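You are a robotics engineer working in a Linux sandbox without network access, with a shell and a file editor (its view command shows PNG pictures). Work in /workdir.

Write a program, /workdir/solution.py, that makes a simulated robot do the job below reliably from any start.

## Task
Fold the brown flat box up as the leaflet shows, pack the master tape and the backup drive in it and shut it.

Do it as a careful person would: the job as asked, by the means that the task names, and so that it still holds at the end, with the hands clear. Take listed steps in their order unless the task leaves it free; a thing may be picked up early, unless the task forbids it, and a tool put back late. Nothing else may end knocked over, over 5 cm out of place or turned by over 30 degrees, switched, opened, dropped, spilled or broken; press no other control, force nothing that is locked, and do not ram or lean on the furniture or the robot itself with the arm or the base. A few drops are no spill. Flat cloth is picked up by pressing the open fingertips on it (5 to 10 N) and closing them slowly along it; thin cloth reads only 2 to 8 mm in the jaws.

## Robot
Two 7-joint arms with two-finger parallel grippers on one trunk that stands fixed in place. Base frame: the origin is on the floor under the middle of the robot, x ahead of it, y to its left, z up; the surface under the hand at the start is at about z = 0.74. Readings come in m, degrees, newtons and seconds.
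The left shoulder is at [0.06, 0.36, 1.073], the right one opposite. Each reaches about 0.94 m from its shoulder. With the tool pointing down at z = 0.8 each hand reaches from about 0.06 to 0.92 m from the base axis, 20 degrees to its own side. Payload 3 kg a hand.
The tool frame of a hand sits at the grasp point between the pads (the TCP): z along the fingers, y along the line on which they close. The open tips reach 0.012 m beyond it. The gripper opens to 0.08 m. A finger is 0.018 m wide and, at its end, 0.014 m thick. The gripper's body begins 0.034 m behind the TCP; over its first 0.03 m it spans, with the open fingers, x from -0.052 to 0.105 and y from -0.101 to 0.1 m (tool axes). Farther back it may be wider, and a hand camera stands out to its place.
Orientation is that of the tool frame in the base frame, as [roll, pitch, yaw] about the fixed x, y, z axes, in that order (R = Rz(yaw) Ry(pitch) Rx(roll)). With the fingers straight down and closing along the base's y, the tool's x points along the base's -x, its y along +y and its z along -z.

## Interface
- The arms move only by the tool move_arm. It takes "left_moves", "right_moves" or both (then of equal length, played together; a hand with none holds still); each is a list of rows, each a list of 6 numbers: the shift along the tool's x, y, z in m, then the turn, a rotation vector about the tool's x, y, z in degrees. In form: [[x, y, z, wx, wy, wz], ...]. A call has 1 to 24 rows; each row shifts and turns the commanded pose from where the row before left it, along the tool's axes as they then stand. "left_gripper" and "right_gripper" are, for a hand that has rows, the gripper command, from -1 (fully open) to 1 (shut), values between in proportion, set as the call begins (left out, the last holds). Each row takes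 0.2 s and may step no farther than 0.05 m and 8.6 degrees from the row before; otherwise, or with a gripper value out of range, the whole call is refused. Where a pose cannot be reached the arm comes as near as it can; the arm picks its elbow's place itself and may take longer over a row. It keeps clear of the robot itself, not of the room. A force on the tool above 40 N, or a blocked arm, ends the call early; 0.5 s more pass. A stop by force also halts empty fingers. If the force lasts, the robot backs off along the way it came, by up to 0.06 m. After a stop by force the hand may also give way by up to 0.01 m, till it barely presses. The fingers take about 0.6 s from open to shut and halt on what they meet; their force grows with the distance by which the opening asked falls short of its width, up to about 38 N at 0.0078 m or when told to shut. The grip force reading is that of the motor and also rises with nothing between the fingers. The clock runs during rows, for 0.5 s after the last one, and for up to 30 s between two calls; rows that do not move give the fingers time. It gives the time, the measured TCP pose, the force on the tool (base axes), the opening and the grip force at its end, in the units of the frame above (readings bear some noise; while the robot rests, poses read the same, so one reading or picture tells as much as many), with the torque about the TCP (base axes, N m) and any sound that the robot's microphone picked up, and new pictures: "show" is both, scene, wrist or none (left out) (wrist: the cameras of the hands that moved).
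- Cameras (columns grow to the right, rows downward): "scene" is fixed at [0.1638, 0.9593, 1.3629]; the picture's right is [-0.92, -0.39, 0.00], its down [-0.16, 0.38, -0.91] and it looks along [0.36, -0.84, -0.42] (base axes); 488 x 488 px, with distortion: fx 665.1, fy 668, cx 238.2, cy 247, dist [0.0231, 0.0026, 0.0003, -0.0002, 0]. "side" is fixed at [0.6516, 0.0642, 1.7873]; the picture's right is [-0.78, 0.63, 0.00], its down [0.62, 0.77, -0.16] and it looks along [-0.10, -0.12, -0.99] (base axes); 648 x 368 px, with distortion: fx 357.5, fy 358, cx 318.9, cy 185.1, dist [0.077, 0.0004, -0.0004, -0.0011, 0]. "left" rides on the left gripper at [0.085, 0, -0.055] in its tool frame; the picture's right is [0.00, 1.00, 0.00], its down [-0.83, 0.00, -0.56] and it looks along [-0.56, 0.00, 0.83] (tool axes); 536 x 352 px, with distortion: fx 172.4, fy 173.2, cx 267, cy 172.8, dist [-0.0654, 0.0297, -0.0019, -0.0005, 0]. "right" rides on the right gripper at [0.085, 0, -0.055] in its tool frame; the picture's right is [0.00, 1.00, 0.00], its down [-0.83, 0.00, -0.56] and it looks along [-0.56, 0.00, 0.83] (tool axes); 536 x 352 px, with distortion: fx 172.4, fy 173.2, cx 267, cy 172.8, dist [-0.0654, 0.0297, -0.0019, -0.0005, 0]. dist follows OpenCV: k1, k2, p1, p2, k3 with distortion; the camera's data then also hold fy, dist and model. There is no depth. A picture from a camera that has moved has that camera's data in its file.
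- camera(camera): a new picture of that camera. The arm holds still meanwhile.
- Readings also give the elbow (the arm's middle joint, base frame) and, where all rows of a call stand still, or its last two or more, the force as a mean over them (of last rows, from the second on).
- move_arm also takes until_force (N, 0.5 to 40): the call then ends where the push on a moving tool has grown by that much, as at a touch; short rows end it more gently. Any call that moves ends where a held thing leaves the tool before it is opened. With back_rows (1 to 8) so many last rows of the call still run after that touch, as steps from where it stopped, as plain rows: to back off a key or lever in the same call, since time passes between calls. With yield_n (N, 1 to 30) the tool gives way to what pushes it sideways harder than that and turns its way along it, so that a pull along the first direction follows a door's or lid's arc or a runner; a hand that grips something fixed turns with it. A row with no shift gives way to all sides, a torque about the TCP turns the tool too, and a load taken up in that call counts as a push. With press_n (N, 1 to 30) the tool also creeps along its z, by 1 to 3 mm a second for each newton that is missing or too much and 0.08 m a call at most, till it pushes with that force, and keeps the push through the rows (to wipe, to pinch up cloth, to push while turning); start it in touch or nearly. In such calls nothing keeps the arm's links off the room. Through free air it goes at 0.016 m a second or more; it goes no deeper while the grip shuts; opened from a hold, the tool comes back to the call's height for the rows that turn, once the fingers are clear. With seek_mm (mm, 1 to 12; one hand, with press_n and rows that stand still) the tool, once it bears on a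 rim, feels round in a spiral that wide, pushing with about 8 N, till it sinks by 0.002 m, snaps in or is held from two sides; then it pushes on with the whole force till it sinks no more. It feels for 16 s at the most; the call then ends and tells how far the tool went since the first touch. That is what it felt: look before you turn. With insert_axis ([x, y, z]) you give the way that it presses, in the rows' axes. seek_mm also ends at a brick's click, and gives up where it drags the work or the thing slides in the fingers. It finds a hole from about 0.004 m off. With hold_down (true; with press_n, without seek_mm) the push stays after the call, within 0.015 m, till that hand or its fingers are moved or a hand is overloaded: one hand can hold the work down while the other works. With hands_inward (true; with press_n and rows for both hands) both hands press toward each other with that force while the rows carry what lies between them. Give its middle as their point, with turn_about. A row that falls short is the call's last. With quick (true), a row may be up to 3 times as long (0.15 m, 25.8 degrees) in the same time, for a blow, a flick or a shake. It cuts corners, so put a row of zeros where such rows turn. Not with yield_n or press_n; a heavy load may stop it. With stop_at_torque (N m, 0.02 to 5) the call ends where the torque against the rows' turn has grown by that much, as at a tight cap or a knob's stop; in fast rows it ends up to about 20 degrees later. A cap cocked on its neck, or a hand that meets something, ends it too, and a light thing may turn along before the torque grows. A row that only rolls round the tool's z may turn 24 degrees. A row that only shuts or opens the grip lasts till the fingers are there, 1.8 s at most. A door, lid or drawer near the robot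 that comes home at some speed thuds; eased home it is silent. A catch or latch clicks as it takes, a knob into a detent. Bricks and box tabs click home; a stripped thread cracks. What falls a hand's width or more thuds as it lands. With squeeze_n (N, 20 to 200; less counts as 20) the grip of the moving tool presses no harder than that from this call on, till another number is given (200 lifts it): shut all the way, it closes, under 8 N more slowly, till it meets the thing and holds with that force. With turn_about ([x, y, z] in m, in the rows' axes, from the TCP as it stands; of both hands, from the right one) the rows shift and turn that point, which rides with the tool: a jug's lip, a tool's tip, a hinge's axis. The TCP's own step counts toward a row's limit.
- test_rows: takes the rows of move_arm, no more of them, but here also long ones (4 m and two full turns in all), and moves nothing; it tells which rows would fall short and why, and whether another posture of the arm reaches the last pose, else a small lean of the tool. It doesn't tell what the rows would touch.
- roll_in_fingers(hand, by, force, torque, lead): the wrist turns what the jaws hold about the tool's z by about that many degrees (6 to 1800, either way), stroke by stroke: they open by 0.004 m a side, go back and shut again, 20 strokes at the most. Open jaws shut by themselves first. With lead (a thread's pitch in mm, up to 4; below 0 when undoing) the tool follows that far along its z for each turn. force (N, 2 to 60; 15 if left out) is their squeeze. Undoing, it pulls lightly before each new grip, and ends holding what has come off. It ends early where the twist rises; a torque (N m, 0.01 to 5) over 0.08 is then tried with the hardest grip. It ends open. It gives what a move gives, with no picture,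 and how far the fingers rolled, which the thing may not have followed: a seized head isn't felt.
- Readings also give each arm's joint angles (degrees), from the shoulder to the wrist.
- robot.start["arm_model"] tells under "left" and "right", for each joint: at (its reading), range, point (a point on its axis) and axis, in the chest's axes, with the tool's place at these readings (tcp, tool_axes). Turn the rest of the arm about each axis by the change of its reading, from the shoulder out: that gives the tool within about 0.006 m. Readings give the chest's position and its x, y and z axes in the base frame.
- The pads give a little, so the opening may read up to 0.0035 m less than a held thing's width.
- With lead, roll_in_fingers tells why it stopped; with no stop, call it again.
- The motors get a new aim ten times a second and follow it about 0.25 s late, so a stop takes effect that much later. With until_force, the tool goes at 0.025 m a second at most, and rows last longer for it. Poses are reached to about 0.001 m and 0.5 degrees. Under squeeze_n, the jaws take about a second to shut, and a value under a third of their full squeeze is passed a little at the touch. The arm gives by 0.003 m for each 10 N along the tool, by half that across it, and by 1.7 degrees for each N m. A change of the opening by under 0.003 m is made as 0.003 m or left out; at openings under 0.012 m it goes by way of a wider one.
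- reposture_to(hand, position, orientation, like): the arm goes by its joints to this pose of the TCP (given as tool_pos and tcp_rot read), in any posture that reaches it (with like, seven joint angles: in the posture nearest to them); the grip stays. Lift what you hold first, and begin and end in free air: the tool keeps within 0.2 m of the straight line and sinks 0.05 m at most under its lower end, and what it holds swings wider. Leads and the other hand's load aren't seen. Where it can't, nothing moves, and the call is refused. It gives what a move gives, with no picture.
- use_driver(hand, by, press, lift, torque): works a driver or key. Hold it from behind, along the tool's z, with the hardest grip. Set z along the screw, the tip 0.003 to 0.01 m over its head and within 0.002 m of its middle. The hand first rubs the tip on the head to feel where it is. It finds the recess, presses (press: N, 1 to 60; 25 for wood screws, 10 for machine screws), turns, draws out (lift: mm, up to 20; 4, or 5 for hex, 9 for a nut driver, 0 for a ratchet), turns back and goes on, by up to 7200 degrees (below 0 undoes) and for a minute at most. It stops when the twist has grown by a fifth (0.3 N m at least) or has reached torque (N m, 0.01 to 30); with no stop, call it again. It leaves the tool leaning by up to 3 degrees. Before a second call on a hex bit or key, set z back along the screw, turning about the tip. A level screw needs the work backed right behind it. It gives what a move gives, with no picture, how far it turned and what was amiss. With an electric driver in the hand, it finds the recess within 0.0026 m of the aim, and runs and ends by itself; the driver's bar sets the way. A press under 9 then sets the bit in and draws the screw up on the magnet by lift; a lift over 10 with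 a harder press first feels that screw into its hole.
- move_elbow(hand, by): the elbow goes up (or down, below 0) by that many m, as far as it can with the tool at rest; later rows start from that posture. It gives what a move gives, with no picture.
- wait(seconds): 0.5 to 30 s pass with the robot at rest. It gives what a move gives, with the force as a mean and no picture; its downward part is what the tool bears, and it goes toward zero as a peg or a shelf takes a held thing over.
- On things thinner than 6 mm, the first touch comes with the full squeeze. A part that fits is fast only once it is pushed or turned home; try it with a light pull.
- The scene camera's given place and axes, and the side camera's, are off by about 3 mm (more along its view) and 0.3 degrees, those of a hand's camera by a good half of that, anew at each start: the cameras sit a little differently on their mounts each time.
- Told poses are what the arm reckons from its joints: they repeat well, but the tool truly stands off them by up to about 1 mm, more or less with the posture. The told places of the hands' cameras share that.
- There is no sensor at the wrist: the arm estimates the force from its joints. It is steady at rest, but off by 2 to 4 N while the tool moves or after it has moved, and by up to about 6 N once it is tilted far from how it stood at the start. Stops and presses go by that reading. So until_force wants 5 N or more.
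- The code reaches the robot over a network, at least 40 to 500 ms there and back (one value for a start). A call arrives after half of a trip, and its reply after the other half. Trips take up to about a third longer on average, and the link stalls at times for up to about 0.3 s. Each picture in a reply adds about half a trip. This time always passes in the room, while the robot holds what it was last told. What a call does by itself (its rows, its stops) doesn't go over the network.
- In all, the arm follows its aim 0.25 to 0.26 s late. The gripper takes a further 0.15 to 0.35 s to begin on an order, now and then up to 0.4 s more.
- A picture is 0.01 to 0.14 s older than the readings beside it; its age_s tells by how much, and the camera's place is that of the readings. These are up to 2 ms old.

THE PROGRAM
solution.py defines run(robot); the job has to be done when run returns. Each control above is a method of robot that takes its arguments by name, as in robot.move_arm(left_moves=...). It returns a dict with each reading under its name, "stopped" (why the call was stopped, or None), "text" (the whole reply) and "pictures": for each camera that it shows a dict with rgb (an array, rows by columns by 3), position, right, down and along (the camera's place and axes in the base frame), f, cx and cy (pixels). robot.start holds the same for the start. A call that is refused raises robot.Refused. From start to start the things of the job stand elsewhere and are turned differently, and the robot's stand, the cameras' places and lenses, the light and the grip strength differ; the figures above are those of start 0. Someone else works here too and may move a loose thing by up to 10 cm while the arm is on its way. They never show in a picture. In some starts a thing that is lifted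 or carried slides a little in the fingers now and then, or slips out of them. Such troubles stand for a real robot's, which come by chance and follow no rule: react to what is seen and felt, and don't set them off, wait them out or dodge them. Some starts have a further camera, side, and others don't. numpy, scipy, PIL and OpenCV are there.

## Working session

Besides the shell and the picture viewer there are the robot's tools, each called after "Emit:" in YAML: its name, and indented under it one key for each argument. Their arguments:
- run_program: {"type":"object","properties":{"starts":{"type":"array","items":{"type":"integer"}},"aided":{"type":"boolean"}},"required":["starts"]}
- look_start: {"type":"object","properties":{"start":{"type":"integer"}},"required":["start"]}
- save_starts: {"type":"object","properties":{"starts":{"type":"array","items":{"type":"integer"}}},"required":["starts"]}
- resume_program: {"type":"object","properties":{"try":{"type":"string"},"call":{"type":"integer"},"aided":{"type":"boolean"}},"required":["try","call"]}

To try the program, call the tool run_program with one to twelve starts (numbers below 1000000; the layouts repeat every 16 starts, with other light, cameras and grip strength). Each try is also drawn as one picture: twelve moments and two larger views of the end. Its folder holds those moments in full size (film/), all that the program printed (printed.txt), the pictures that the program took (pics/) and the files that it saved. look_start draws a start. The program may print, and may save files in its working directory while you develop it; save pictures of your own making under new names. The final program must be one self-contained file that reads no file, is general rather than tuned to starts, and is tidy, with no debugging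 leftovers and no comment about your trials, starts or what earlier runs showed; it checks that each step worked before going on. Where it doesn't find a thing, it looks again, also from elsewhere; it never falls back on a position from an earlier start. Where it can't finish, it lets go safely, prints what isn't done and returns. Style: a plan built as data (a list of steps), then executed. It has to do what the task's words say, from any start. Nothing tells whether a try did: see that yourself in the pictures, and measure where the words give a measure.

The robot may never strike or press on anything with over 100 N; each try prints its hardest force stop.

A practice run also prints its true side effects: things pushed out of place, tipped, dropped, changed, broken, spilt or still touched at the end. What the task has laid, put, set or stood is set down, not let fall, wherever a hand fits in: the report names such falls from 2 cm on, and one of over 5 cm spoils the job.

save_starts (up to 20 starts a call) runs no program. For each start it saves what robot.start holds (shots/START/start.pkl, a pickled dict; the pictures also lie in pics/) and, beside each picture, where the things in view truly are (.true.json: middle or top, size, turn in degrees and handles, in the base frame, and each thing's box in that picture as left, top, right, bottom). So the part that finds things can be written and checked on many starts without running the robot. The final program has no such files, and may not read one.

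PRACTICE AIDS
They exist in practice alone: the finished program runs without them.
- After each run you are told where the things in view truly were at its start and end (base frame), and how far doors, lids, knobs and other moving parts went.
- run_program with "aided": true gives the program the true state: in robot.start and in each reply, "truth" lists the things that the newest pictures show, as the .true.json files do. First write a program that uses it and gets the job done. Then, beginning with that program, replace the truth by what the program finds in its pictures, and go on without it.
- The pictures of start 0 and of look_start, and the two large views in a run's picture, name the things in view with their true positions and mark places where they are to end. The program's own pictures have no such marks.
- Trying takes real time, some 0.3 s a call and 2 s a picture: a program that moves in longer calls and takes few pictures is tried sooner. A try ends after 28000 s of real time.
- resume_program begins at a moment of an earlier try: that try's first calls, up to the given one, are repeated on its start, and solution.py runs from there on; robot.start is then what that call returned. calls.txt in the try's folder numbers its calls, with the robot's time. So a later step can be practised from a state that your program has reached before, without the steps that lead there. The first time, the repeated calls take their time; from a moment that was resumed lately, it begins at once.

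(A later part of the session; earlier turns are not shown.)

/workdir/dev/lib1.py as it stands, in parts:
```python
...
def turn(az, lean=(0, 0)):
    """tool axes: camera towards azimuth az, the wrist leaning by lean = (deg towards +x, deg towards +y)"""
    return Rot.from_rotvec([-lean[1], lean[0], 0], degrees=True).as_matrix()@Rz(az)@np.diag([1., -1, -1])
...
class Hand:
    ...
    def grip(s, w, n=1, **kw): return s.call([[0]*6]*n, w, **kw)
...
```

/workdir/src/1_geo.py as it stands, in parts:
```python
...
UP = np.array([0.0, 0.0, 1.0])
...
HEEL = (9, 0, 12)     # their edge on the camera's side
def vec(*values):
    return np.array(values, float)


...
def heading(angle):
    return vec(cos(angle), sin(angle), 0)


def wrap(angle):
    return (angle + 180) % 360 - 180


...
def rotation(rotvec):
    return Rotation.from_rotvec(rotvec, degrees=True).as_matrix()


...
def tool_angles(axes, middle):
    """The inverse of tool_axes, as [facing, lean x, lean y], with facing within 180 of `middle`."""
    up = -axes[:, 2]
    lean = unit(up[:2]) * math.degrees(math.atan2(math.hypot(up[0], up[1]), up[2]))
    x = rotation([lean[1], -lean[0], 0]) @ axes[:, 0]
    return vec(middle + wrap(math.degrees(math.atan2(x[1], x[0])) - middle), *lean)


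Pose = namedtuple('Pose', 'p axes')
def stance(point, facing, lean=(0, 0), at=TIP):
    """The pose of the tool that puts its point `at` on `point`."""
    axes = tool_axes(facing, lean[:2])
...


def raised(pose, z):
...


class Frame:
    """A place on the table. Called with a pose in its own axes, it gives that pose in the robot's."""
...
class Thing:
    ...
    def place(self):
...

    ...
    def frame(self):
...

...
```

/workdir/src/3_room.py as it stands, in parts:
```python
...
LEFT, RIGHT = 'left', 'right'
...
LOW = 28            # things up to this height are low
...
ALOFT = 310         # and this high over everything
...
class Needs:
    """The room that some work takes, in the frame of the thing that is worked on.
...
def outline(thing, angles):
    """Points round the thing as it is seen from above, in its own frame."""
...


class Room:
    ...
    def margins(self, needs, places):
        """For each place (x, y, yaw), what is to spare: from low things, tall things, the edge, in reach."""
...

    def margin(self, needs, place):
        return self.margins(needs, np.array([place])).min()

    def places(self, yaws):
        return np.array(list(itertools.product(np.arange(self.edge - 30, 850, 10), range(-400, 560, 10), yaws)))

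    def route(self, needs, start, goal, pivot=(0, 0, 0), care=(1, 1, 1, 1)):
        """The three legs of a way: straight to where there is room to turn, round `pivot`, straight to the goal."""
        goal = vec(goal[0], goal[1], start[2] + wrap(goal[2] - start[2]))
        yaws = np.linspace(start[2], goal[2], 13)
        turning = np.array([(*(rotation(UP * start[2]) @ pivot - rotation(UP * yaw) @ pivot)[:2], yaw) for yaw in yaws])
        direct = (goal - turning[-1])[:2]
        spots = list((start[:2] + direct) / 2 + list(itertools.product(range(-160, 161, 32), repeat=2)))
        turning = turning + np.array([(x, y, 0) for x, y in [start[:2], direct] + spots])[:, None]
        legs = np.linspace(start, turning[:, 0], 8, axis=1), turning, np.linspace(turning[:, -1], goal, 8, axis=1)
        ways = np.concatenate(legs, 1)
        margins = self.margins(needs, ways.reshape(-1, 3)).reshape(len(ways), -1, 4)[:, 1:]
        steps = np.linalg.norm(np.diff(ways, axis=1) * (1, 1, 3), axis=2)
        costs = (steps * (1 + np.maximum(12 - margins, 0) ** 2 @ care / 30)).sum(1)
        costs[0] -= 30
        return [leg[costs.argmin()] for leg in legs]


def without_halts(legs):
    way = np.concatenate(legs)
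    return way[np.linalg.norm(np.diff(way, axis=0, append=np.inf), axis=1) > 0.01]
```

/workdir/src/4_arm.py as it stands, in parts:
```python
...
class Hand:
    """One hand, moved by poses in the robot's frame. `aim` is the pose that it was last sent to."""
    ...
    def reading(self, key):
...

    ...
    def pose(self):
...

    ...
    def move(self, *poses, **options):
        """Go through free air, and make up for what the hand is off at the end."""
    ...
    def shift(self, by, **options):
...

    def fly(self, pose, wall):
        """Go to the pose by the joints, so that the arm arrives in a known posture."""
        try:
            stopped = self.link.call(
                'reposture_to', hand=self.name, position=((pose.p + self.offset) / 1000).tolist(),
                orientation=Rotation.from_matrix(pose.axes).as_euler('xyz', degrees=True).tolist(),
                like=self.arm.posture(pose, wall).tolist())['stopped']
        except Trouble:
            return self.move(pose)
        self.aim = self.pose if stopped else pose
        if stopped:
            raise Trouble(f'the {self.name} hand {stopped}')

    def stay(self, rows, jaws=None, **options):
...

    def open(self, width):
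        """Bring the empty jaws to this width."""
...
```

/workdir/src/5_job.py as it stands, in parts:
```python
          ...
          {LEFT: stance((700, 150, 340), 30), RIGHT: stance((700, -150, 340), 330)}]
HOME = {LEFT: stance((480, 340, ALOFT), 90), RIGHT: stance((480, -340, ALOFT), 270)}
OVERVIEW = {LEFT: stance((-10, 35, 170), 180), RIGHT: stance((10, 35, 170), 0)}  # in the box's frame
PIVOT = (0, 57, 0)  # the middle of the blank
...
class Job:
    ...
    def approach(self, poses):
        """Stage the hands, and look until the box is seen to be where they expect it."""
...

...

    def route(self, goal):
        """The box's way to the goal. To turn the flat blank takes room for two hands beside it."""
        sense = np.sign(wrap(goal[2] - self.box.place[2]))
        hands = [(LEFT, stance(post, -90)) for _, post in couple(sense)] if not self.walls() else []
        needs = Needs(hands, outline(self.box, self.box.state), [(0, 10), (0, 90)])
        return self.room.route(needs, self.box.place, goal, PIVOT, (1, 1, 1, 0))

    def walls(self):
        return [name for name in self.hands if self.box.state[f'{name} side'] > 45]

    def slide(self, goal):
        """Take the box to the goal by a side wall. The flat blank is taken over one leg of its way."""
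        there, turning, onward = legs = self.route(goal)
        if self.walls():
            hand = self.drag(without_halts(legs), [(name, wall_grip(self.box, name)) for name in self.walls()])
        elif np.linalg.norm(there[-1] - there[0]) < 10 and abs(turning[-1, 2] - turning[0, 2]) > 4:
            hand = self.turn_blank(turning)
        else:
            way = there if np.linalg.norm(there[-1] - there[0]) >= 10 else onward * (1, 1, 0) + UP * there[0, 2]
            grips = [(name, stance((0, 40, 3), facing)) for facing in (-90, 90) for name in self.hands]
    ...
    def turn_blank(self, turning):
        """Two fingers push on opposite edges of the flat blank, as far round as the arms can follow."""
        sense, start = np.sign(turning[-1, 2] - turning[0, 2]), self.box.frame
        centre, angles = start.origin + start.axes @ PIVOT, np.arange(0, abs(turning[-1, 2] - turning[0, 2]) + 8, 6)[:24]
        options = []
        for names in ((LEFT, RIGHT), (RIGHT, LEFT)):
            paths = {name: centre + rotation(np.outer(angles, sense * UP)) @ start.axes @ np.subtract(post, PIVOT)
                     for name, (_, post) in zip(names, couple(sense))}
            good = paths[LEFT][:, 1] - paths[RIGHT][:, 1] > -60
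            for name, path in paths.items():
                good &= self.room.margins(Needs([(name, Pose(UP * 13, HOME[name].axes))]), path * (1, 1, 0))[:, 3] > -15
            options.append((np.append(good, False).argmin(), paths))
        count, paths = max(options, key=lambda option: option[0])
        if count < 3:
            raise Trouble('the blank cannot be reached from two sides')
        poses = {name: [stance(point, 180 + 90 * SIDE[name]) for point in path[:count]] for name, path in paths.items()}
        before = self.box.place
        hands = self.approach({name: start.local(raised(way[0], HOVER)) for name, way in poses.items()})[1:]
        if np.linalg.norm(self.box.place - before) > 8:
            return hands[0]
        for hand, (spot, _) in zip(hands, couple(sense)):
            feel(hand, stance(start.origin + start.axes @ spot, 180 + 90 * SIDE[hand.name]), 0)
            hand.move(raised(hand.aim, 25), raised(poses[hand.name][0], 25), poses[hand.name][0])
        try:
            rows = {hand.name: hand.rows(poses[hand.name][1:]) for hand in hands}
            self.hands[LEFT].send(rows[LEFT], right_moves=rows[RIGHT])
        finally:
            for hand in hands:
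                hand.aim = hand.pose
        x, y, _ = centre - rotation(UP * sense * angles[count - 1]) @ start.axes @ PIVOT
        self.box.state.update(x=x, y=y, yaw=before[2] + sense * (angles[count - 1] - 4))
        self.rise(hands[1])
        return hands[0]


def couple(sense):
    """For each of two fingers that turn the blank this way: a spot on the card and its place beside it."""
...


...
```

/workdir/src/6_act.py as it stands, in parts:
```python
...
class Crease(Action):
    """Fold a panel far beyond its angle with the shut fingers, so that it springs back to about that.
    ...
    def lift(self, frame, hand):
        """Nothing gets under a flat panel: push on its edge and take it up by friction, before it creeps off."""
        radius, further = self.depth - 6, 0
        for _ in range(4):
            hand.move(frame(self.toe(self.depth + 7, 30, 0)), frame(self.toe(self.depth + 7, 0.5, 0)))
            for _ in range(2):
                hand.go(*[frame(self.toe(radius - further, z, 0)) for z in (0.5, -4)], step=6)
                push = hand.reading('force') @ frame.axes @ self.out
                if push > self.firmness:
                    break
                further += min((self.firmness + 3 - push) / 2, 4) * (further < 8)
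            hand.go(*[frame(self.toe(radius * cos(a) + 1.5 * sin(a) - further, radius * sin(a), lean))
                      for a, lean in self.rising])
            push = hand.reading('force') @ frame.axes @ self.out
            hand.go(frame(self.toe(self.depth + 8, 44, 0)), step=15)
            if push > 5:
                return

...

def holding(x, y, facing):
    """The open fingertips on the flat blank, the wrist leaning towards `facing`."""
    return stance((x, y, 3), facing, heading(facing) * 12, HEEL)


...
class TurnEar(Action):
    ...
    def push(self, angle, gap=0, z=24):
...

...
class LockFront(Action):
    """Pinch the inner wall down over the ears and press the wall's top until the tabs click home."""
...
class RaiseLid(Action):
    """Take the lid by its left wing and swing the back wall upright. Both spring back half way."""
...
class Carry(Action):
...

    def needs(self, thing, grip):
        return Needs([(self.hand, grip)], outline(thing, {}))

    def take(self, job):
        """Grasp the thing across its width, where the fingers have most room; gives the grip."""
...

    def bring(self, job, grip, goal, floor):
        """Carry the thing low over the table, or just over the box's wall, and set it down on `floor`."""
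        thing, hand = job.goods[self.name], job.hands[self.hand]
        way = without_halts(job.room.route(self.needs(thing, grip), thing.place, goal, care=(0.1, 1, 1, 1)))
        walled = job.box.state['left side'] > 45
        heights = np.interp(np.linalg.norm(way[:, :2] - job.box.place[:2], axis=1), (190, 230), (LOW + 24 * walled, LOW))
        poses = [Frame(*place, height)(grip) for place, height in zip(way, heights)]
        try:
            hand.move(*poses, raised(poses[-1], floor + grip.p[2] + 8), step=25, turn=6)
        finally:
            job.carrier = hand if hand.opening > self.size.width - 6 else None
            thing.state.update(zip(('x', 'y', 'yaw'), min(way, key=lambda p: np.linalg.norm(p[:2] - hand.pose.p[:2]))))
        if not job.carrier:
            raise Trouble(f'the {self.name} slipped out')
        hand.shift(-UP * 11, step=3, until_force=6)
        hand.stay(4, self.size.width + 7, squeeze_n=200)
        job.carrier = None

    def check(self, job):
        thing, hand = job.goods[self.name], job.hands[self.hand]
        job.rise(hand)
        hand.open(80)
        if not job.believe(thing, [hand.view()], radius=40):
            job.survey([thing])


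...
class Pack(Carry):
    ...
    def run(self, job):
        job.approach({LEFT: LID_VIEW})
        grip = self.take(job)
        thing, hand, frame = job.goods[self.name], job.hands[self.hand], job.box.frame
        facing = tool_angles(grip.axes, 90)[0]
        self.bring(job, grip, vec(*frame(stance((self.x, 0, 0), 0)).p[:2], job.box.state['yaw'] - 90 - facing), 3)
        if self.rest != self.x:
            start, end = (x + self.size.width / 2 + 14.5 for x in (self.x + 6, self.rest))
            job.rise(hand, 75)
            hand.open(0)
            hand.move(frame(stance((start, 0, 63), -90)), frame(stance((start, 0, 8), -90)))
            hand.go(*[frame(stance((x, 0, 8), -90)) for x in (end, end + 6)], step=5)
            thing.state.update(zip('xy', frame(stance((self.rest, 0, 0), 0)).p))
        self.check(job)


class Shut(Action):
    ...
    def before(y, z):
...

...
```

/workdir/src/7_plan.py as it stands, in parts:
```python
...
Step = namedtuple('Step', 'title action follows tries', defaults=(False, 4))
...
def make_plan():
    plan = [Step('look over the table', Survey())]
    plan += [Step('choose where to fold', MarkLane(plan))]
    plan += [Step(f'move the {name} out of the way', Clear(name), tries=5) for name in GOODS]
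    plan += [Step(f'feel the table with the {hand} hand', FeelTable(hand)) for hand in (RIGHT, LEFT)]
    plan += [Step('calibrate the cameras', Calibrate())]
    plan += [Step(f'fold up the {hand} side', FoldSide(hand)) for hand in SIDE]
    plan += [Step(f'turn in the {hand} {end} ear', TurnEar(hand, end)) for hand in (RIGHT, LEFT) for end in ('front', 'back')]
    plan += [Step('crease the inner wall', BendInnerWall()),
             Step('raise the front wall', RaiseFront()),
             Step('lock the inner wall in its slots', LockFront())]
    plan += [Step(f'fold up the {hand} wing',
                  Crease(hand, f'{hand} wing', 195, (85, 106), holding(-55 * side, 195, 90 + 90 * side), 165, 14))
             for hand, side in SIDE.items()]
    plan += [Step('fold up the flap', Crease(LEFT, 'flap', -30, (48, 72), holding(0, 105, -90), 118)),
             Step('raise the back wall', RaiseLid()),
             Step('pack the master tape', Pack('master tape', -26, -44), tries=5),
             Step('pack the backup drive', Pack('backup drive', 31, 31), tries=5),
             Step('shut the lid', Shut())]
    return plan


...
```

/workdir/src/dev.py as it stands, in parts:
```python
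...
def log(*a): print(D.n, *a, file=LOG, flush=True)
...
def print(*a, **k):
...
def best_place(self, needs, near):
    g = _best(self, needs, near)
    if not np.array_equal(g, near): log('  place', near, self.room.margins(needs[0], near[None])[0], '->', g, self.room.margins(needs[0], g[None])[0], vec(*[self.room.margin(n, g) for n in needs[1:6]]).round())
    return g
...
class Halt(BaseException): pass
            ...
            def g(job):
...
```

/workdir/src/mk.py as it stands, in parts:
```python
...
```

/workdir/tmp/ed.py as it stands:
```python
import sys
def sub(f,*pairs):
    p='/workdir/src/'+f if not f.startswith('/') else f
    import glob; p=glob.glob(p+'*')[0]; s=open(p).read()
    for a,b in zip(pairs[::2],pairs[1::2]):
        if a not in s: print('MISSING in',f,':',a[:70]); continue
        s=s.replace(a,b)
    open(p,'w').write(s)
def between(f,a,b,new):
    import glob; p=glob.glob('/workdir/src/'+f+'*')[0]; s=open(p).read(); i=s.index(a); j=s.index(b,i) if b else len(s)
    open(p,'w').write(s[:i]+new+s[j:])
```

```bash
cd /workdir/tmp; cat > e1.py <<'EOF'
from ed import *
between('3_','    def margin(self, needs, place):','    def places(self','')
between('3_','    def route(self, needs','def without_halts','''    def route(self, needs, start, goal, pivot=(0, 0, 0), care=(1, 1, 1, 1), turnable=None):
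        """The three legs of a way: straight to where there is room to turn, round `pivot`, straight to the goal.

        `care` weighs the four margins. `turnable` gives a further margin for the places of the turn.
        """
        goal = vec(goal[0], goal[1], start[2] + wrap(goal[2] - start[2]))
        turning = turned(start, pivot, np.linspace(0, goal[2] - start[2], 13))
        direct = (goal - turning[-1])[:2]
        spots = [(0, 0), direct, *(direct / 2 + list(itertools.product(range(-160, 161, 32), repeat=2)))]
        turning = turning + np.array([(x, y, 0) for x, y in spots])[:, None]
        legs = np.linspace(start, turning[:, 0], 8, axis=1), turning, np.linspace(turning[:, -1], goal, 8, axis=1)
        ways = np.concatenate(legs, 1)
        risks = (np.maximum(12 - self.margins(needs, ways.reshape(-1, 3)), 0) ** 2 @ care).reshape(len(ways), -1)
        if turnable:
            risks[:, 8:21] += 10 * np.maximum(12 - turnable(turning.reshape(-1, 3)), 0).reshape(len(ways), -1) ** 2
        costs = (np.linalg.norm(np.diff(ways, axis=1) * (1, 1, 3), axis=2) * (1 + risks[:, 1:] / 30)).sum(1)
        costs[0] = 0.8 * costs[0] - 30
        return [leg[costs.argmin()] for leg in legs]


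def turned(place, pivot, angles):
    """The places that a thing passes as it turns by these angles round one of its points."""
    yaws = place[2] + angles
    return np.c_[place[:2] + ((rotation(UP * place[2]) - rotation(np.outer(yaws, UP))) @ pivot)[:, :2], yaws]


''')
sub('4_',"            return self.move(pose)\n","            return self.move(pose, step=20)\n")
sub('5_',"stance((480, 340, ALOFT), 90), RIGHT: stance((480, -340, ALOFT), 270)","stance((340, 440, ALOFT), 90), RIGHT: stance((340, -440, ALOFT), 270)")
between('5_','    def route(self, goal):','    def walls(self)','''    def route(self, goal):
        """The box's way to the goal. To turn the flat blank takes room for two hands beside it."""
        sense, shape = np.sign(wrap(goal[2] - self.box.place[2])), outline(self.box, self.box.state)
        hands, feet = [(LEFT, stance(post, -90)) for _, post in couple(sense)], [(0, 10), (0, 90)]
        if self.walls():
            return self.room.route(Needs([], shape, feet), self.box.place, goal, PIVOT)
        return self.room.route(Needs(hands, shape, feet), self.box.place, goal, PIVOT, (1, 1, 1, 0),
                               lambda places: np.max([spare for spare, _ in self.couples(places, sense)], 0))

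    def couples(self, places, sense):
        """Both ways for the hands to turn the blank at these places: the reach to spare, and where they push."""
        points = [places * (1, 1, 0) + rotation(np.outer(places[:, 2], UP)) @ post for _, post in couple(sense)]
        for names in ((LEFT, RIGHT), (RIGHT, LEFT)):
            paths = dict(zip(names, points))
            spare = [self.room.margins(Needs([(name, Pose(UP * 13, HOME[name].axes))]), path * (1, 1, 0))[:, 3] + 15
                     for name, path in paths.items()]
            yield np.min(spare + [paths[LEFT][:, 1] - paths[RIGHT][:, 1] + 60], 0), paths

''')
between('5_','        sense, start = np.sign(turning','        if count < 3','''        before, start, turn = self.box.place, self.box.frame, turning[-1, 2] - turning[0, 2]
        sense = np.sign(turn)
        places = turned(before, PIVOT, sense * np.arange(0, abs(turn) + 8, 6)[:24])
        options = [(np.append(spare > 0, False).argmin(), paths) for spare, paths in self.couples(places, sense)]
        count, paths = max(options, key=lambda option: option[0])
''')
sub('5_',"        before = self.box.place\n        hands = self.approach({name: start.local","        hands = self.approach({name: start.local",
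"""        x, y, _ = centre - rotation(UP * sense * angles[count - 1]) @ start.axes @ PIVOT
        self.box.state.update(x=x, y=y, yaw=before[2] + sense * (angles[count - 1] - 4))
""","""        self.box.state.update(zip(('x', 'y', 'yaw'), places[count - 1] - UP * 4 * sense))
""")
sub('6_',"for z in (0.5, -4)], step=6)","for z in (0.5, 0.5, 0.5, -4)], step=6)",
"def holding(x, y, facing):","def holding(x, y, facing, lean=12):","heading(facing) * 12, HEEL","heading(facing) * lean, HEEL")
between('6_','    def bring(self, job','    def check(self','''    def bring(self, job, grip, goal, floor):
        """Carry the thing no higher than the way demands, and set it down on `floor`."""
        thing, hand = job.goods[self.name], job.hands[self.hand]
        needs = Needs([(self.hand, grip)], outline(thing, {}))
        way = without_halts(job.room.route(needs, thing.place, goal, care=(0.3, 1, 1, 1)))
        low = LOW if job.room.margins(needs, way)[:, 0].min() < 0 else 14
        heights = np.interp(np.linalg.norm(way[:, :2] - job.box.place[:2], axis=1), (180, 220), (52 if job.walls() else low, low))
        poses = [Frame(*place, height)(grip) for place, height in zip(way, heights)]
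        with suppress(Slipped):
            hand.move(*poses, raised(poses[-1], floor + grip.p[2] + 8), step=25, turn=6)
            hand.shift(-UP * 11, step=3, until_force=6)
        nearest = np.argmin([np.linalg.norm((pose.p - hand.pose.p)[:2]) for pose in poses])
        thing.state.update(zip(('x', 'y', 'yaw'), way[nearest]))
        held, job.carrier = hand.opening > self.size.width - 6, None
        hand.stay(4, self.size.width + 7, squeeze_n=200)
        if not held:
            print(f'  the {self.name} slipped out')
        return held

''')
sub('6_',"""    def needs(self, thing, grip):
        return Needs([(self.hand, grip)], outline(thing, {}))

""","",
"""        self.bring(job, grip, vec(*frame(stance((self.x, 0, 0), 0)).p[:2], job.box.state['yaw'] - 90 - facing), 3)
        if self.rest != self.x:""","""        goal = vec(*frame(stance((self.x, 0, 0), 0)).p[:2], job.box.state['yaw'] - 90 - facing)
        if self.bring(job, grip, goal, 3) and self.rest != self.x:""")
sub('7_',"""             Step('lock the inner wall in its slots', LockFront())]""","""             Step('lock the inner wall in its slots', LockFront()),
             Step('fold up the flap', Crease(LEFT, 'flap', -30, (48, 72), holding(0, 165, -90, 18), 118))]""",
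"""    plan += [Step('fold up the flap', Crease(LEFT, 'flap', -30, (48, 72), holding(0, 105, -90), 118)),
             Step('raise the back wall', RaiseLid()),""","""    plan += [Step('raise the back wall', RaiseLid()),""")
sub('dev.py',"self.room.margin(n, g) for","self.room.margins(n, g[None]).min() for")
EOF
python3 e1.py; cd ../src; ./mk.py; grep -n "def bring" -A3 6_act.py | head -3
```

```text
1704 lines
344:    def bring(self, job, grip, goal, floor):
345-        """Carry the thing no higher than the way demands, and set it down on `floor`."""
346-        thing, hand = job.goods[self.name], job.hands[self.hand]
```

Emit:
run_program:
  starts: [0,3,9]
  aided: true

```text
start 0: the program ran to its end; ended at 378 s after 186 calls; force stops 0; side effects: pressed on wallx- with the arm or base; picture: runs/099_start0/film.png
truly, at the start (base frame, m): brown flat box middle [0.578, -0.058, 0.741], turned -84.0 degrees; master tape middle [0.588, 0.163, 0.748], turned -59.0 degrees; brown flat box inside top [0.58, -0.058, 0.743], turned -84.0 degrees; backup drive middle [0.759, 0.183, 0.749], turned 74.0 degrees; brown strip knob middle [0.618, 0.326, 0.749], turned -80.0 degrees; orange fader cap middle [0.618, 0.378, 0.748], turned -105.0 degrees; yellow key cap middle [0.678, 0.326, 0.747], turned -78.0 degrees; purple strip knob middle [0.558, 0.378, 0.749], turned -110.0 degrees; white strip knob middle [0.678, 0.378, 0.749], turned -65.0 degrees; red key cap middle [0.618, 0.43, 0.747], turned -78.0 degrees; brown strip knob middle [0.558, 0.43, 0.749], turned -125.0 degrees; green strip knob middle [0.678, 0.43, 0.749], turned -45.0 degrees; brown flat box right side middle [0.59, -0.166, 0.741], turned to 0.0 degrees (shut 90.0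, open 0.0); brown flat box right back ear middle [0.687, -0.154, 0.741], turned to 0.0 degrees (shut 90.0, open 0.0); brown flat box right front ear middle [0.49, -0.177, 0.741], turned to -0.0 degrees (shut 90.0, open 0.0); brown flat box back wall middle [0.676, -0.047, 0.741], turned to -0.0 degrees (shut 90.0, open 0.0)
truly, at the end (base frame, m): brown flat box middle [0.566, -0.043, 0.742], turned -84.0 degrees; master tape middle [0.535, 0.253, 0.748], turned -90.0 degrees; brown flat box inside top [0.568, -0.042, 0.743], turned -84.0 degrees; backup drive middle [0.765, 0.261, 0.749], turned 91.0 degrees; brown strip knob middle [0.558, 0.43, 0.749], turned -125.0 degrees; purple strip knob middle [0.558, 0.378, 0.749], turned -110.0 degrees; red key cap middle [0.618, 0.43, 0.747], turned -78.0 degrees; orange fader cap middle [0.618, 0.378, 0.748], turned -105.0 degrees; brown strip knob middle [0.618, 0.326, 0.749], turned -80.0 degrees; brown flat box right front ear middle [0.478, -0.161, 0.742], turned to 0.0 degrees (shut 90.0, open 0.0)
truly, parts that move: brown flat box right side turns from 90 (shut) to 0 (open) degrees: 0 at the start, 0 to 0.1 on the way, 0.1 at the end; brown flat box right back ear turns from 90 (shut) to 0 (open) degrees: 0 at the start, 0 to 0.1 on the way, 0.1 at the end; brown flat box right front ear turns from 90 (shut) to 0 (open) degrees: -0 at the start, -0 to -0 on the way, 0 at the end; brown flat box back wall turns from 90 (shut) to 0 (open) degrees: -0 at the start, -0 to 0.1 on the way, -0 at the end; brown flat box right lid wing turns from 90 (shut) to 0 (open) degrees: 0 at the start, 0 to 0 on the way, 0 at the end; brown flat box front wall turns from 90 (shut) to 0 (open) degrees: -0 at the start, -0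 to -0 on the way, 0 at the end; brown flat box wall top turns from 90 (shut) to 0 (open) degrees: -0 at the start, -0 to -0 on the way, 0 at the end; brown flat box inner wall turns from 90 (shut) to 0 (open) degrees: 0 at the start, 0 to 0 on the way, -0 at the end
  the right hand stopped (right hand): the arm was blocked (forearm on something
  the master tape is not in the jaws
  the right hand stopped (right hand): the arm was blocked; the commanded pose i
  the right hand stopped (right hand): the arm was blocked (forearm on something
  the right hand stopped (right hand): the arm was blocked; the commanded pose i
  the right hand stopped (right hand): the arm was blocked; the commanded pose i
  the right hand stopped (right hand): the arm was blocked; the commanded pose i
  the right hand stopped (right hand): the arm was blocked; the commanded pose i
  the right hand stopped (right hand): the arm was blocked; the commanded pose i
not done: calibrate the cameras

start 3: the program ran to its end; ended at 232 s after 100 calls; force stops 4, the hardest at 68 N; side effects: none; picture: runs/099_start3/film.png
truly, at the start (base frame, m): brown flat box middle [0.509, -0.211, 0.741], turned -103.0 degrees; master tape middle [0.421, 0.037, 0.748], turned -40.0 degrees; brown flat box inside top [0.511, -0.212, 0.743], turned -103.0 degrees; backup drive middle [0.578, 0.004, 0.749], turned -110.0 degrees; brown strip knob middle [0.468, 0.126, 0.749], turned -80.0 degrees; yellow key cap middle [0.528, 0.126, 0.747], turned -78.0 degrees; orange fader cap middle [0.468, 0.178, 0.748], turned -105.0 degrees; white strip knob middle [0.528, 0.178, 0.749], turned -65.0 degrees; purple strip knob middle [0.408, 0.178, 0.749], turned -110.0 degrees; red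 key cap middle [0.468, 0.23, 0.747], turned -78.0 degrees; green strip knob middle [0.528, 0.23, 0.749], turned -45.0 degrees; brown strip knob middle [0.408, 0.23, 0.749], turned -125.0 degrees; brown flat box right side middle [0.486, -0.317, 0.741], turned to 0.0 degrees (shut 90.0, open 0.0); brown flat box right back ear middle [0.581, -0.338, 0.741], turned to 0.0 degrees (shut 90.0, open 0.0); brown flat box left front ear middle [0.435, -0.084, 0.741], turned to -0.0 degrees (shut 90.0, open 0.0); brown flat box left side middle [0.533, -0.106, 0.741], turned to 0.0 degrees (shut 90.0, open 0.0)
truly, at the end (base frame, m): brown flat box middle [0.51, -0.211, 0.742], turned -103.0 degrees; master tape middle [0.421, 0.037, 0.748], turned -40.0 degrees; brown flat box inside top [0.512, -0.212, 0.743], turned -103.0 degrees; backup drive middle [0.61, 0.068, 0.749], turned -91.0 degrees; channel strip plinth middle [0.463, 0.49, 0.782], turned -90.0 degrees; brown flat box right front ear middle [0.388, -0.295, 0.742], turned to 0.0 degrees (shut 90.0, open 0.0); brown flat box right side middle [0.486, -0.317, 0.742], turned to 0.0 degrees (shut 90.0, open 0.0); channel strip hood middle [0.583, 0.49, 0.765], turned -90.0 degrees; brown strip knob middle [0.408, 0.23, 0.749], turned -125.0 degrees; leaflet middle [0.601, -0.616, 0.873], turned -96.0 degrees; red key cap middle [0.468, 0.23, 0.747], turned -78.0 degrees; brown flat box wall top middle [0.39, -0.184, 0.742], turned to -0.0 degrees (shut 90.0, open 0.0); brown flat box front wall middle [0.414, -0.19, 0.741], turned to 0.0 degrees (shut 90.0, open 0.0); purple strip knob middle [0.408, 0.178, 0.749], turned -110.0 degrees; brown flat box right back ear middle [0.581, -0.338, 0.742], turned to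 0.0 degrees (shut 90.0, open 0.0); brown flat box inner wall middle [0.366, -0.179, 0.742], turned to -0.0 degrees (shut 90.0, open 0.0)
truly, parts that move: brown flat box right side turns from 90 (shut) to 0 (open) degrees: 0 at the start, 0 to 0 on the way, 0 at the end; brown flat box right back ear turns from 90 (shut) to 0 (open) degrees: 0 at the start, 0 to 0 on the way, 0 at the end; brown flat box left front ear turns from 90 (shut) to 0 (open) degrees: -0 at the start, -0 to -0 on the way, 0 at the end; brown flat box left side turns from 90 (shut) to 0 (open) degrees: 0 at the start, 0 to 0 on the way, 0 at the end; brown flat box right front ear turns from 90 (shut) to 0 (open) degrees: -0 at the start, -0 to -0 on the way, 0 at the end; brown flat box back wall turns from 90 (shut) to 0 (open) degrees: -0 at the start, -0 to -0 on the way, -0 at the end; brown flat box right lid wing turns from 90 (shut) to 0 (open) degrees: 0 at the start, 0 to 0 on the way, 0 at the end; brown flat box front wall turns from 90 (shut) to 0 (open) degrees: -0 at the start, -0 to -0 on the way, 0 at the end
  the right hand stopped in row 5 (right hand): the force on the tool passed its
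  the right hand stopped in row 5 (right hand): the force on the tool passed its
  the right hand stopped in row 5 (right hand): the force on the tool passed its
  the right hand stopped in row 5 (right hand): the force on the tool passed its
not done: calibrate the cameras

start 9: the program ran to its end; ended at 207 s after 83 calls; force stops 0; side effects: none; picture: runs/099_start9/film.png
truly, at the start (base frame, m): brown flat box middle [0.508, -0.149, 0.741], turned 153.0 degrees; master tape middle [0.33, 0.054, 0.748], turned -43.0 degrees; brown flat box inside top [0.507, -0.15, 0.743], turned 153.0 degrees; backup drive middle [0.626, 0.068, 0.749], turned 83.0 degrees; brown flat box left back ear middle [0.56, -0.285, 0.741], turned to 0.0 degrees (shut 90.0, open 0.0); green strip knob middle [0.528, 0.23, 0.749], turned -45.0 degrees; white strip knob middle [0.528, 0.178, 0.749], turned -65.0 degrees; brown flat box back wall middle [0.463, -0.237, 0.741], turned to -0.0 degrees (shut 90.0, open 0.0); brown flat box left lid wing middle [0.507, -0.367, 0.741], turned to 0.0 degrees (shut 90.0, open 0.0); yellow key cap middle [0.528, 0.126, 0.747], turned -78.0 degrees; brown flat box left side middle [0.604, -0.198, 0.741], turned to 0.0 degrees (shut 90.0, open 0.0); red key cap middle [0.468, 0.23, 0.747], turned -78.0 degrees; orange fader cap middle [0.468, 0.178, 0.748], turned -105.0 degrees; brown flat box lid middle [0.421, -0.319, 0.741], turned to 0.0 degrees (shut 90.0, open 0.0); brown strip knob middle [0.468, 0.126, 0.749], turned -80.0 degrees; brown strip knob middle [0.408, 0.23, 0.749], turned -125.0 degrees
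truly, at the end (base frame, m): brown flat box middle [0.546, -0.091, 0.741], turned 153.0 degrees; master tape middle [0.33, 0.149, 0.748], turned 90.0 degrees; brown flat box inside top [0.545, -0.093, 0.743], turned 153.0 degrees; backup drive middle [0.741, 0.149, 0.749], turned 150.0 degrees; channel strip plinth middle [0.463, 0.49, 0.782], turned -90.0 degrees; brown flat box lid flap middle [0.419, -0.341, 0.741], turned to 0.0 degrees (shut 90.0, open 0.0); channel strip hood middle [0.583, 0.49, 0.765], turned -90.0 degrees; brown strip knob middle [0.408, 0.23, 0.749], turned -125.0 degrees; brown flat box lid middle [0.459, -0.262, 0.742], turned to -0.0 degrees (shut 90.0, open 0.0); brown flat box right lid wing middle [0.37, -0.22, 0.742], turned to 0.0 degrees (shut 90.0, open 0.0); red key cap middle [0.468, 0.23, 0.747], turned -78.0 degrees; brown flat box left lid wing middle [0.546, -0.309, 0.742], turned to 0.0 degrees (shut 90.0, open 0.0); purple strip knob middle [0.408, 0.178, 0.749], turned -110.0 degrees; green strip knob middle [0.528, 0.23, 0.749], turned -45.0 degrees; orange fader cap middle [0.468, 0.178, 0.748], turned -105.0 degrees; leaflet middle [0.652, -0.636, 0.873], turned -102.0 degrees
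truly, parts that move: brown flat box left back ear turns from 90 (shut) to 0 (open) degrees: 0 at the start, 0 to 0.2 on the way, 0.2 at the end; brown flat box back wall turns from 90 (shut) to 0 (open) degrees: -0 at the start, -0 to -0 on the way, 0 at the end; brown flat box left lid wing turns from 90 (shut) to 0 (open) degrees: 0 at the start, 0 to 0 on the way, 0 at the end; brown flat box left side turns from 90 (shut) to 0 (open) degrees: 0 at the start, 0 to 0.1 on the way, 0.1 at the end; brown flat box lid turns from 90 (shut) to 0 (open) degrees: 0 at the start, 0 to 0 on the way, -0 at the end; brown flat box right back ear turns from 90 (shut) to 0 (open) degrees: 0 at the start, 0 to 0.2 on the way, 0.2 at the end; brown flat box lid flap turns from 90 (shut) to 0 (open) degrees: 0 at the start, 0 to 0 on the way, 0 at the end; brown flat box right lid wing turns from 90 (shut) to 0 (open) degrees: 0 at the start, 0 to 0 on the way, 0 at the end
  the blank cannot be reached from two sides
  the blank cannot be reached from two sides
  the blank cannot be reached from two sides
  the blank cannot be reached from two sides
not done: feel the table with the right hand
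```

```bash
cd /workdir; S=0 W=200 ./L 0 | head -40; S=3 W=230 ./L 28 | head -14;  S=9 ./L 30 | head -16
```

```text
== runs/099_start0
0 ## look over the table [0s]
10 see box 4 [577 -62 -84] q0.70 err [-0.5 -4.4 0.4] 
10 see master 4 [588 159 -60] q0.76 err [0.2 -4 -1.1] 
10 see backup 4 [759 180 -106] q0.90 err [-0.3 -2.9 -0.3] 
10 -> look over the table OK
10 room edge 404 wall -672
10 ## choose where to fold [18s]
10 place [577.5 -62.4 -83.6] [-9 -5 99 99] -> [564 -30 -85] [22.2 26.2 99 99 ] [22 22 22 22 22]
10 -> choose where to fold OK
10 ## move the master tape out of the way [18s]
11 STOP (right hand): the arm was blocked (forearm on something outside); the commanded pose is now the measured one
11 ## the right hand stopped (right hand): the arm was blocked (forearm on something outside); [29s]
13 STOP (right hand): the arm was blocked; the commanded pose is now the measured one
14 STOP in row 2 (right hand): the arm was blocked; the commanded pose is now the measured one
14 ELBOW -595.0999999999999
18 see box 2 [572 -62 -84] q0.73 err [-6.1 -3.8 0.4] 
18 ## move the master tape out of the way [42s]
22 see master 1 [589 162 -59] q0.93 err [0.9 -1.5 -0.2] 
27 ## the master tape is not in the jaws [60s]
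35 see box 2 [572 -62 -84] q0.72 err [-6.1 -3.9 0.3] 
35 ## move the master tape out of the way [75s]
40 see master 1 [529 216 -60] q0.99 err [1.2 -0.3 -0.3] 
42 see master 1 [529 214 -60] q0.97 err [1.2 -1.6 0.3] 
53 see master 1 [536 251 -90] q0.97 err [0.6 -2.4 -0.2] 
53 -> move the master tape out of the way OK
53 ## move the backup drive out of the way [107s]
55 see backup 1 [759 183 -106] q0.98 err [0.1 -0.5 -0.1] 
66 see backup 1 [765 259 -90] q0.95 err [0.2 -1.7 -0.7] 
66 -> move the backup drive out of the way OK
66 ## feel the table with the right hand [128s]
66 place [571.9 -61.9 -83.7] [-7.4 -4.2 99 99 ] -> [564 -30 -85] [22.2 26.2 99 99 ] [22 22 22 22 22]
68 see box 1 [583 -57 -84] q0.74 err [5.4 0.6 0.2] 
78 see box 1 [568 -42 -84] q0.78 err [2 -0.2 -0.1] 
79 ELBOW -578.2
81 STOP (right hand): the arm was blocked; the commanded pose is now the measured one
81 ## the right hand stopped (right hand): the arm was blocked; the commanded pose is now the [156s]
82 STOP in row 1 (right hand): the arm was blocked (forearm on something outside); the commanded pose is now the measured one
82 ELBOW -578.0
88 see box 2 [558 -46 -84] q0.71 err [-7.8 -4.4 -0.1] 
== runs/099_start3
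31 see box 1 [507 -214 -103] q0.78 err [-2.4 -2.7 0.2] 
36 -> feel the table with the right hand OK
36 ## feel the table with the left hand [74s]
41 see box 1 [511 -212 -103] q0.69 err [0.9 -1.2 0.3] 
47 -> feel the table with the left hand OK
47 ## calibrate the cameras [96s]
47 place [510.9 -212.2 -102.7] [19.8 15.8 99 -34.7] -> [430 -210 -95] [39 35 99 29.8] [29 18 -85 -39 -16]
50 STOP in row 5 (right hand): the force on the tool passed its limit at 46 N (the readings are from after the stop); the commanded pose is now the me
50 ## the right hand stopped in row 5 (right hand): the force on the tool passed its limit at [106s]
59 see box 2 [507 -214 -103] q0.74 err [-2.6 -3.4 0.1] 
59 ## calibrate the cameras [124s]
59 place [507.4 -214.4 -102.9] [17.4 15 99 -34.1] -> [430 -210 -95] [39 35 99 29.8] [29 18 -85 -39 -16]
63 STOP in row 5 (right hand): the force on the tool passed its limit at 44 N (the readings are from after the stop); the commanded pose is now the me
== runs/099_start9
31 see backup 1 [626 70 -97] q0.98 err [0.4 2.1 -0.4] 
42 see backup 1 [741 149 -30] q0.96 err [-0.2 0.4 0.1] 
42 -> move the backup drive out of the way OK
42 ## feel the table with the right hand [92s]
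42 place [507.5 -149.3 153 ] [69.4 67.7 99 -36 ] -> [510 -130 -90] [27 23 99 99] [23 23 23 23 20]
46 see box 1 [507 -152 153] q0.68 err [-1.2 -2.7 0.1] 
57 see box 1 [548 -94 153] q0.80 err [1.6 -3.5 0.2] 
57 place [547.6 -94.5 153.2] [13.4 63 99 -36.3] -> [510 -90 -90] [27 23 99 99] [23 23 23 23 23]
57 ## the blank cannot be reached from two sides [120s]
63 see box 2 [543 -93 153] q0.83 err [-2.7 -1.7 0.2] 
63 ## feel the table with the right hand [137s]
63 place [543.3 -92.7 153.2] [12.6 66.1 99 -36.4] -> [510 -90 -90] [27 23 99 99] [23 23 23 23 23]
63 ## the blank cannot be reached from two sides [137s]
69 see box 2 [543 -93 153] q0.83 err [-2.9 -1.6 0.2] 
69 ## feel the table with the right hand [157s]
```

View /workdir/runs/099_start0/film.png

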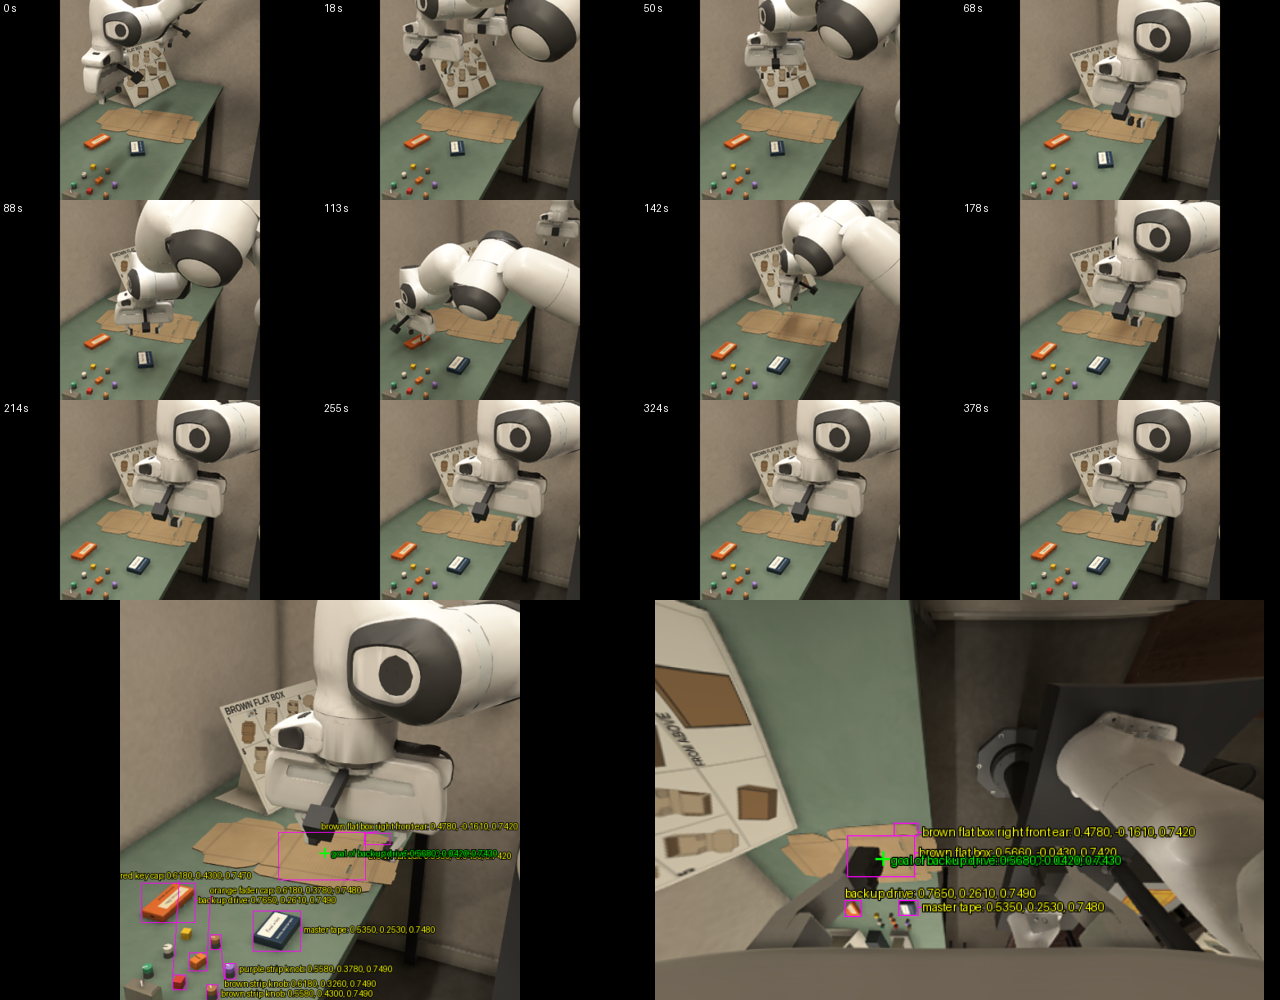

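```bash
cd /workdir; sed -n 45,53p runs/099_start3/calls.txt; grep -h "STOP" runs/099_start3/log.txt | cut -c60-260; python3 -c "
from PIL import Image
im=Image.open('runs/099_start3/film.png'); im.crop((0,200,1280,600)).save('tmp/a.png')"; ls runs/099_start3/snap*
```

```text
45 93.5 s move_arm
46 94.3 s move_arm
47 95.8 s move_arm
48 100.8 s reposture_to
49 103.7 s reposture_to
50 105.8 s move_arm
51 107.4 s move_arm
52 111.4 s reposture_to
53 112.6 s move_arm
ed its limit at 46 N (the readings are from after the stop); the commanded pose is now the me
ed its limit at 44 N (the readings are from after the stop); the commanded pose is now the me
ed its limit at 68 N (the readings are from after the stop); the commanded pose is now the me
ed its limit at 46 N (the readings are from after the stop); the commanded pose is now the me
runs/099_start3/snap_0000.pkl
runs/099_start3/snap_0010.pkl
runs/099_start3/snap_0025.pkl
runs/099_start3/snap_0036.pkl
runs/099_start3/snap_0098.pkl
```

View /workdir/tmp/a.png

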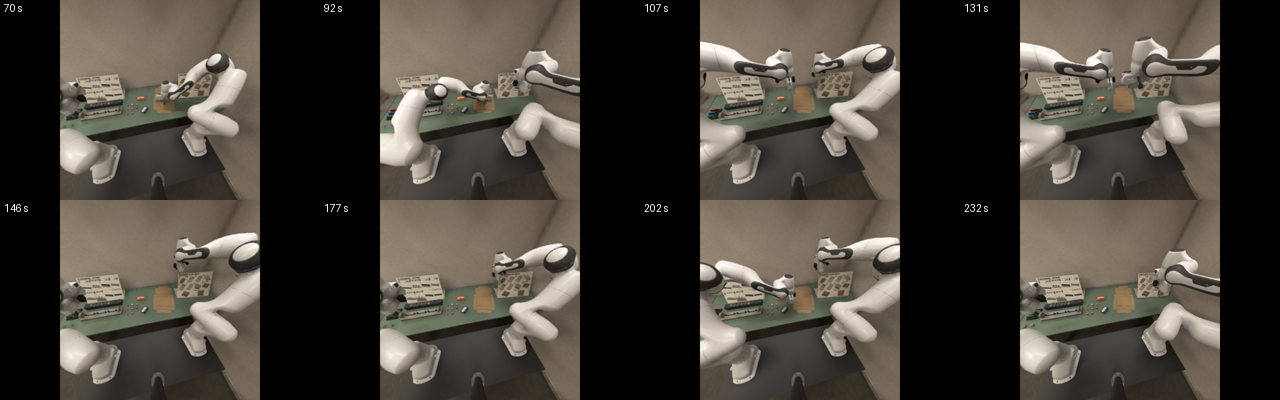

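```bash
cd /workdir/src; cat > x.py <<'EOF'
_send2=Hand.send
def send2(self,rows,jaws=None,**o):
    try: return _send2(self,rows,jaws,**o)
    finally: log('   ',self.name[0],self.pose.p,tool_angles(self.pose.axes,180),'F',vec(*self.reading('force')),vec(*self.reading('joint angles')).round(),vec(*self.reading('elbow'))*1000)
Hand.send=send2
EOF
./mk.py RESUME=099_start3:36 NOFIX=1 VERBOSE=1 EXTRA=x.py
```

```text
1709 lines
```

Emit:
resume_program:
  try: "099_start3"
  call: 36

```text
start 3: the program ran to its end; ended at 107 s after 15 calls; force stops 1, the hardest at 52 N; side effects: masters box leaflet is still touched; picture: runs/100_start3/film.png
truly, at the start (base frame, m): brown flat box middle [0.509, -0.211, 0.741], turned -103.0 degrees; master tape middle [0.421, 0.037, 0.748], turned -40.0 degrees; brown flat box inside top [0.511, -0.212, 0.743], turned -103.0 degrees; backup drive middle [0.578, 0.004, 0.749], turned -110.0 degrees; brown strip knob middle [0.468, 0.126, 0.749], turned -80.0 degrees; yellow key cap middle [0.528, 0.126, 0.747], turned -78.0 degrees; orange fader cap middle [0.468, 0.178, 0.748], turned -105.0 degrees; white strip knob middle [0.528, 0.178, 0.749], turned -65.0 degrees; purple strip knob middle [0.408, 0.178, 0.749], turned -110.0 degrees; red key cap middle [0.468, 0.23, 0.747], turned -78.0 degrees; green strip knob middle [0.528, 0.23, 0.749], turned -45.0 degrees; brown strip knob middle [0.408, 0.23, 0.749], turned -125.0 degrees; brown flat box right side middle [0.486, -0.317, 0.741], turned to 0.0 degrees (shut 90.0, open 0.0); brown flat box right back ear middle [0.581, -0.338, 0.741], turned to 0.0 degrees (shut 90.0, open 0.0); brown flat box left front ear middle [0.435, -0.084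, 0.741], turned to -0.0 degrees (shut 90.0, open 0.0); brown flat box left side middle [0.533, -0.106, 0.741], turned to 0.0 degrees (shut 90.0, open 0.0)
truly, at the end (base frame, m): brown flat box middle [0.51, -0.212, 0.741], turned -103.0 degrees; master tape middle [0.421, 0.037, 0.748], turned -40.0 degrees; brown flat box inside top [0.512, -0.212, 0.743], turned -103.0 degrees; backup drive middle [0.61, 0.068, 0.749], turned -91.0 degrees; brown flat box left front ear middle [0.436, -0.084, 0.742], turned to 0.0 degrees (shut 90.0, open 0.0); brown flat box left side middle [0.534, -0.106, 0.742], turned to 0.0 degrees (shut 90.0, open 0.0); brown flat box front wall middle [0.414, -0.19, 0.742], turned to 0.0 degrees (shut 90.0, open 0.0); brown flat box wall top middle [0.39, -0.185, 0.742], turned to -0.0 degrees (shut 90.0, open 0.0); brown flat box right lid wing middle [0.678, -0.351, 0.742], turned to 0.0 degrees (shut 90.0, open 0.0); brown strip knob middle [0.468, 0.126, 0.749], turned -80.0 degrees; brown flat box inner wall middle [0.366, -0.179, 0.742], turned to -0.0 degrees (shut 90.0, open 0.0); brown flat box left back ear middle [0.629, -0.128, 0.742], turned to 0.0 degrees (shut 90.0, open 0.0); yellow key cap middle [0.528, 0.126, 0.747], turned -78.0 degrees; brown flat box right back ear middle [0.582, -0.339, 0.742], turned to 0.0 degrees (shut 90.0, open 0.0); brown flat box lid middle [0.697, -0.254, 0.742], turned to 0.0 degrees (shut 90.0, open 0.0); orange fader cap middle [0.468, 0.178, 0.748], turned -105.0 degrees
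truly, parts that move: brown flat box right side turns from 90 (shut) to 0 (open) degrees: 0 at the start, 0 to 0 on the way, 0 at the end; brown flat box right back ear turns from 90 (shut) to 0 (open) degrees: 0 at the start, 0 to 0 on the way, 0 at the end; brown flat box left front ear turns from 90 (shut) to 0 (open) degrees: -0 at the start, -0 to -0 on the way, 0 at the end; brown flat box left side turns from 90 (shut) to 0 (open) degrees: 0 at the start, 0 to 0 on the way, 0 at the end; brown flat box right front ear turns from 90 (shut) to 0 (open) degrees: -0 at the start, -0 to -0 on the way, 0 at the end; brown flat box back wall turns from 90 (shut) to 0 (open) degrees: -0 at the start, -0 to -0 on the way, 0 at the end; brown flat box right lid wing turns from 90 (shut) to 0 (open) degrees: 0 at the start, 0 to 0 on the way, 0 at the end; brown flat box front wall turns from 90 (shut) to 0 (open) degrees: -0 at the start, -0 to -0 on the way, 0 at the end
  the right hand stopped in row 5 (right hand): the force on the tool passed its
```

```bash
cd /workdir; ./L 46;  python3 -c "
from PIL import Image
im=Image.open('runs/100_start3/film.png'); im.crop((0,600,1280,1000)).save('tmp/a.png')"
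```

```text
== runs/100_start3
46 l [511.4 -212.8 14.9] [167.1 -0.1 0 ] F [2 -0.7 9.7] [22 68 42 75 -49 55 61] [330.9 188.1 1134.8]
47 l [511.4 -212.8 14.9] [167.1 -0.2 0 ] F [0.7 0.5 11.9] [22 68 42 75 -49 55 61] [330.9 188.1 1134.8]
48 l [510.6 -211.6 129.4] [167 0 0.1] F [1 0.4 0.8] [18 57 48 79 -44 63 60] [321.1 209.1 1198 ]
48 -> feel the table with the left hand OK
48 ## calibrate the cameras [97s]
48 place [510.8 -211.7 -102.7] [19.8 15.8 99 -34.3] -> [430 -210 -95] [39 35 99 29.8] [29 18 -85 -39 -16]
49 fly left [471 -47 870.2] [-16 46 64 118 -54 53 -12] [322 357 1268.1]
50 fly right [665.6 -389.1 1049.9] [-69 38 80 105 -39 72 -68] [208.8 -521.9 1314.1]
51 STOP in row 5 (right hand): the force on the tool passed its limit at 52 N (the readings are from after the stop); the commanded pose is now the me
51 r [670.7 -391.9 205.8] [269.5 -0.9 5.1] F [-1.2 0 5.4] [-61 41 68 110 -50 62 -61] [238.9 -523.8 1291.1]
51 ## the right hand stopped in row 5 (right hand): the force on the tool passed its limit at [107s]
51 halt
51 real 105s
```

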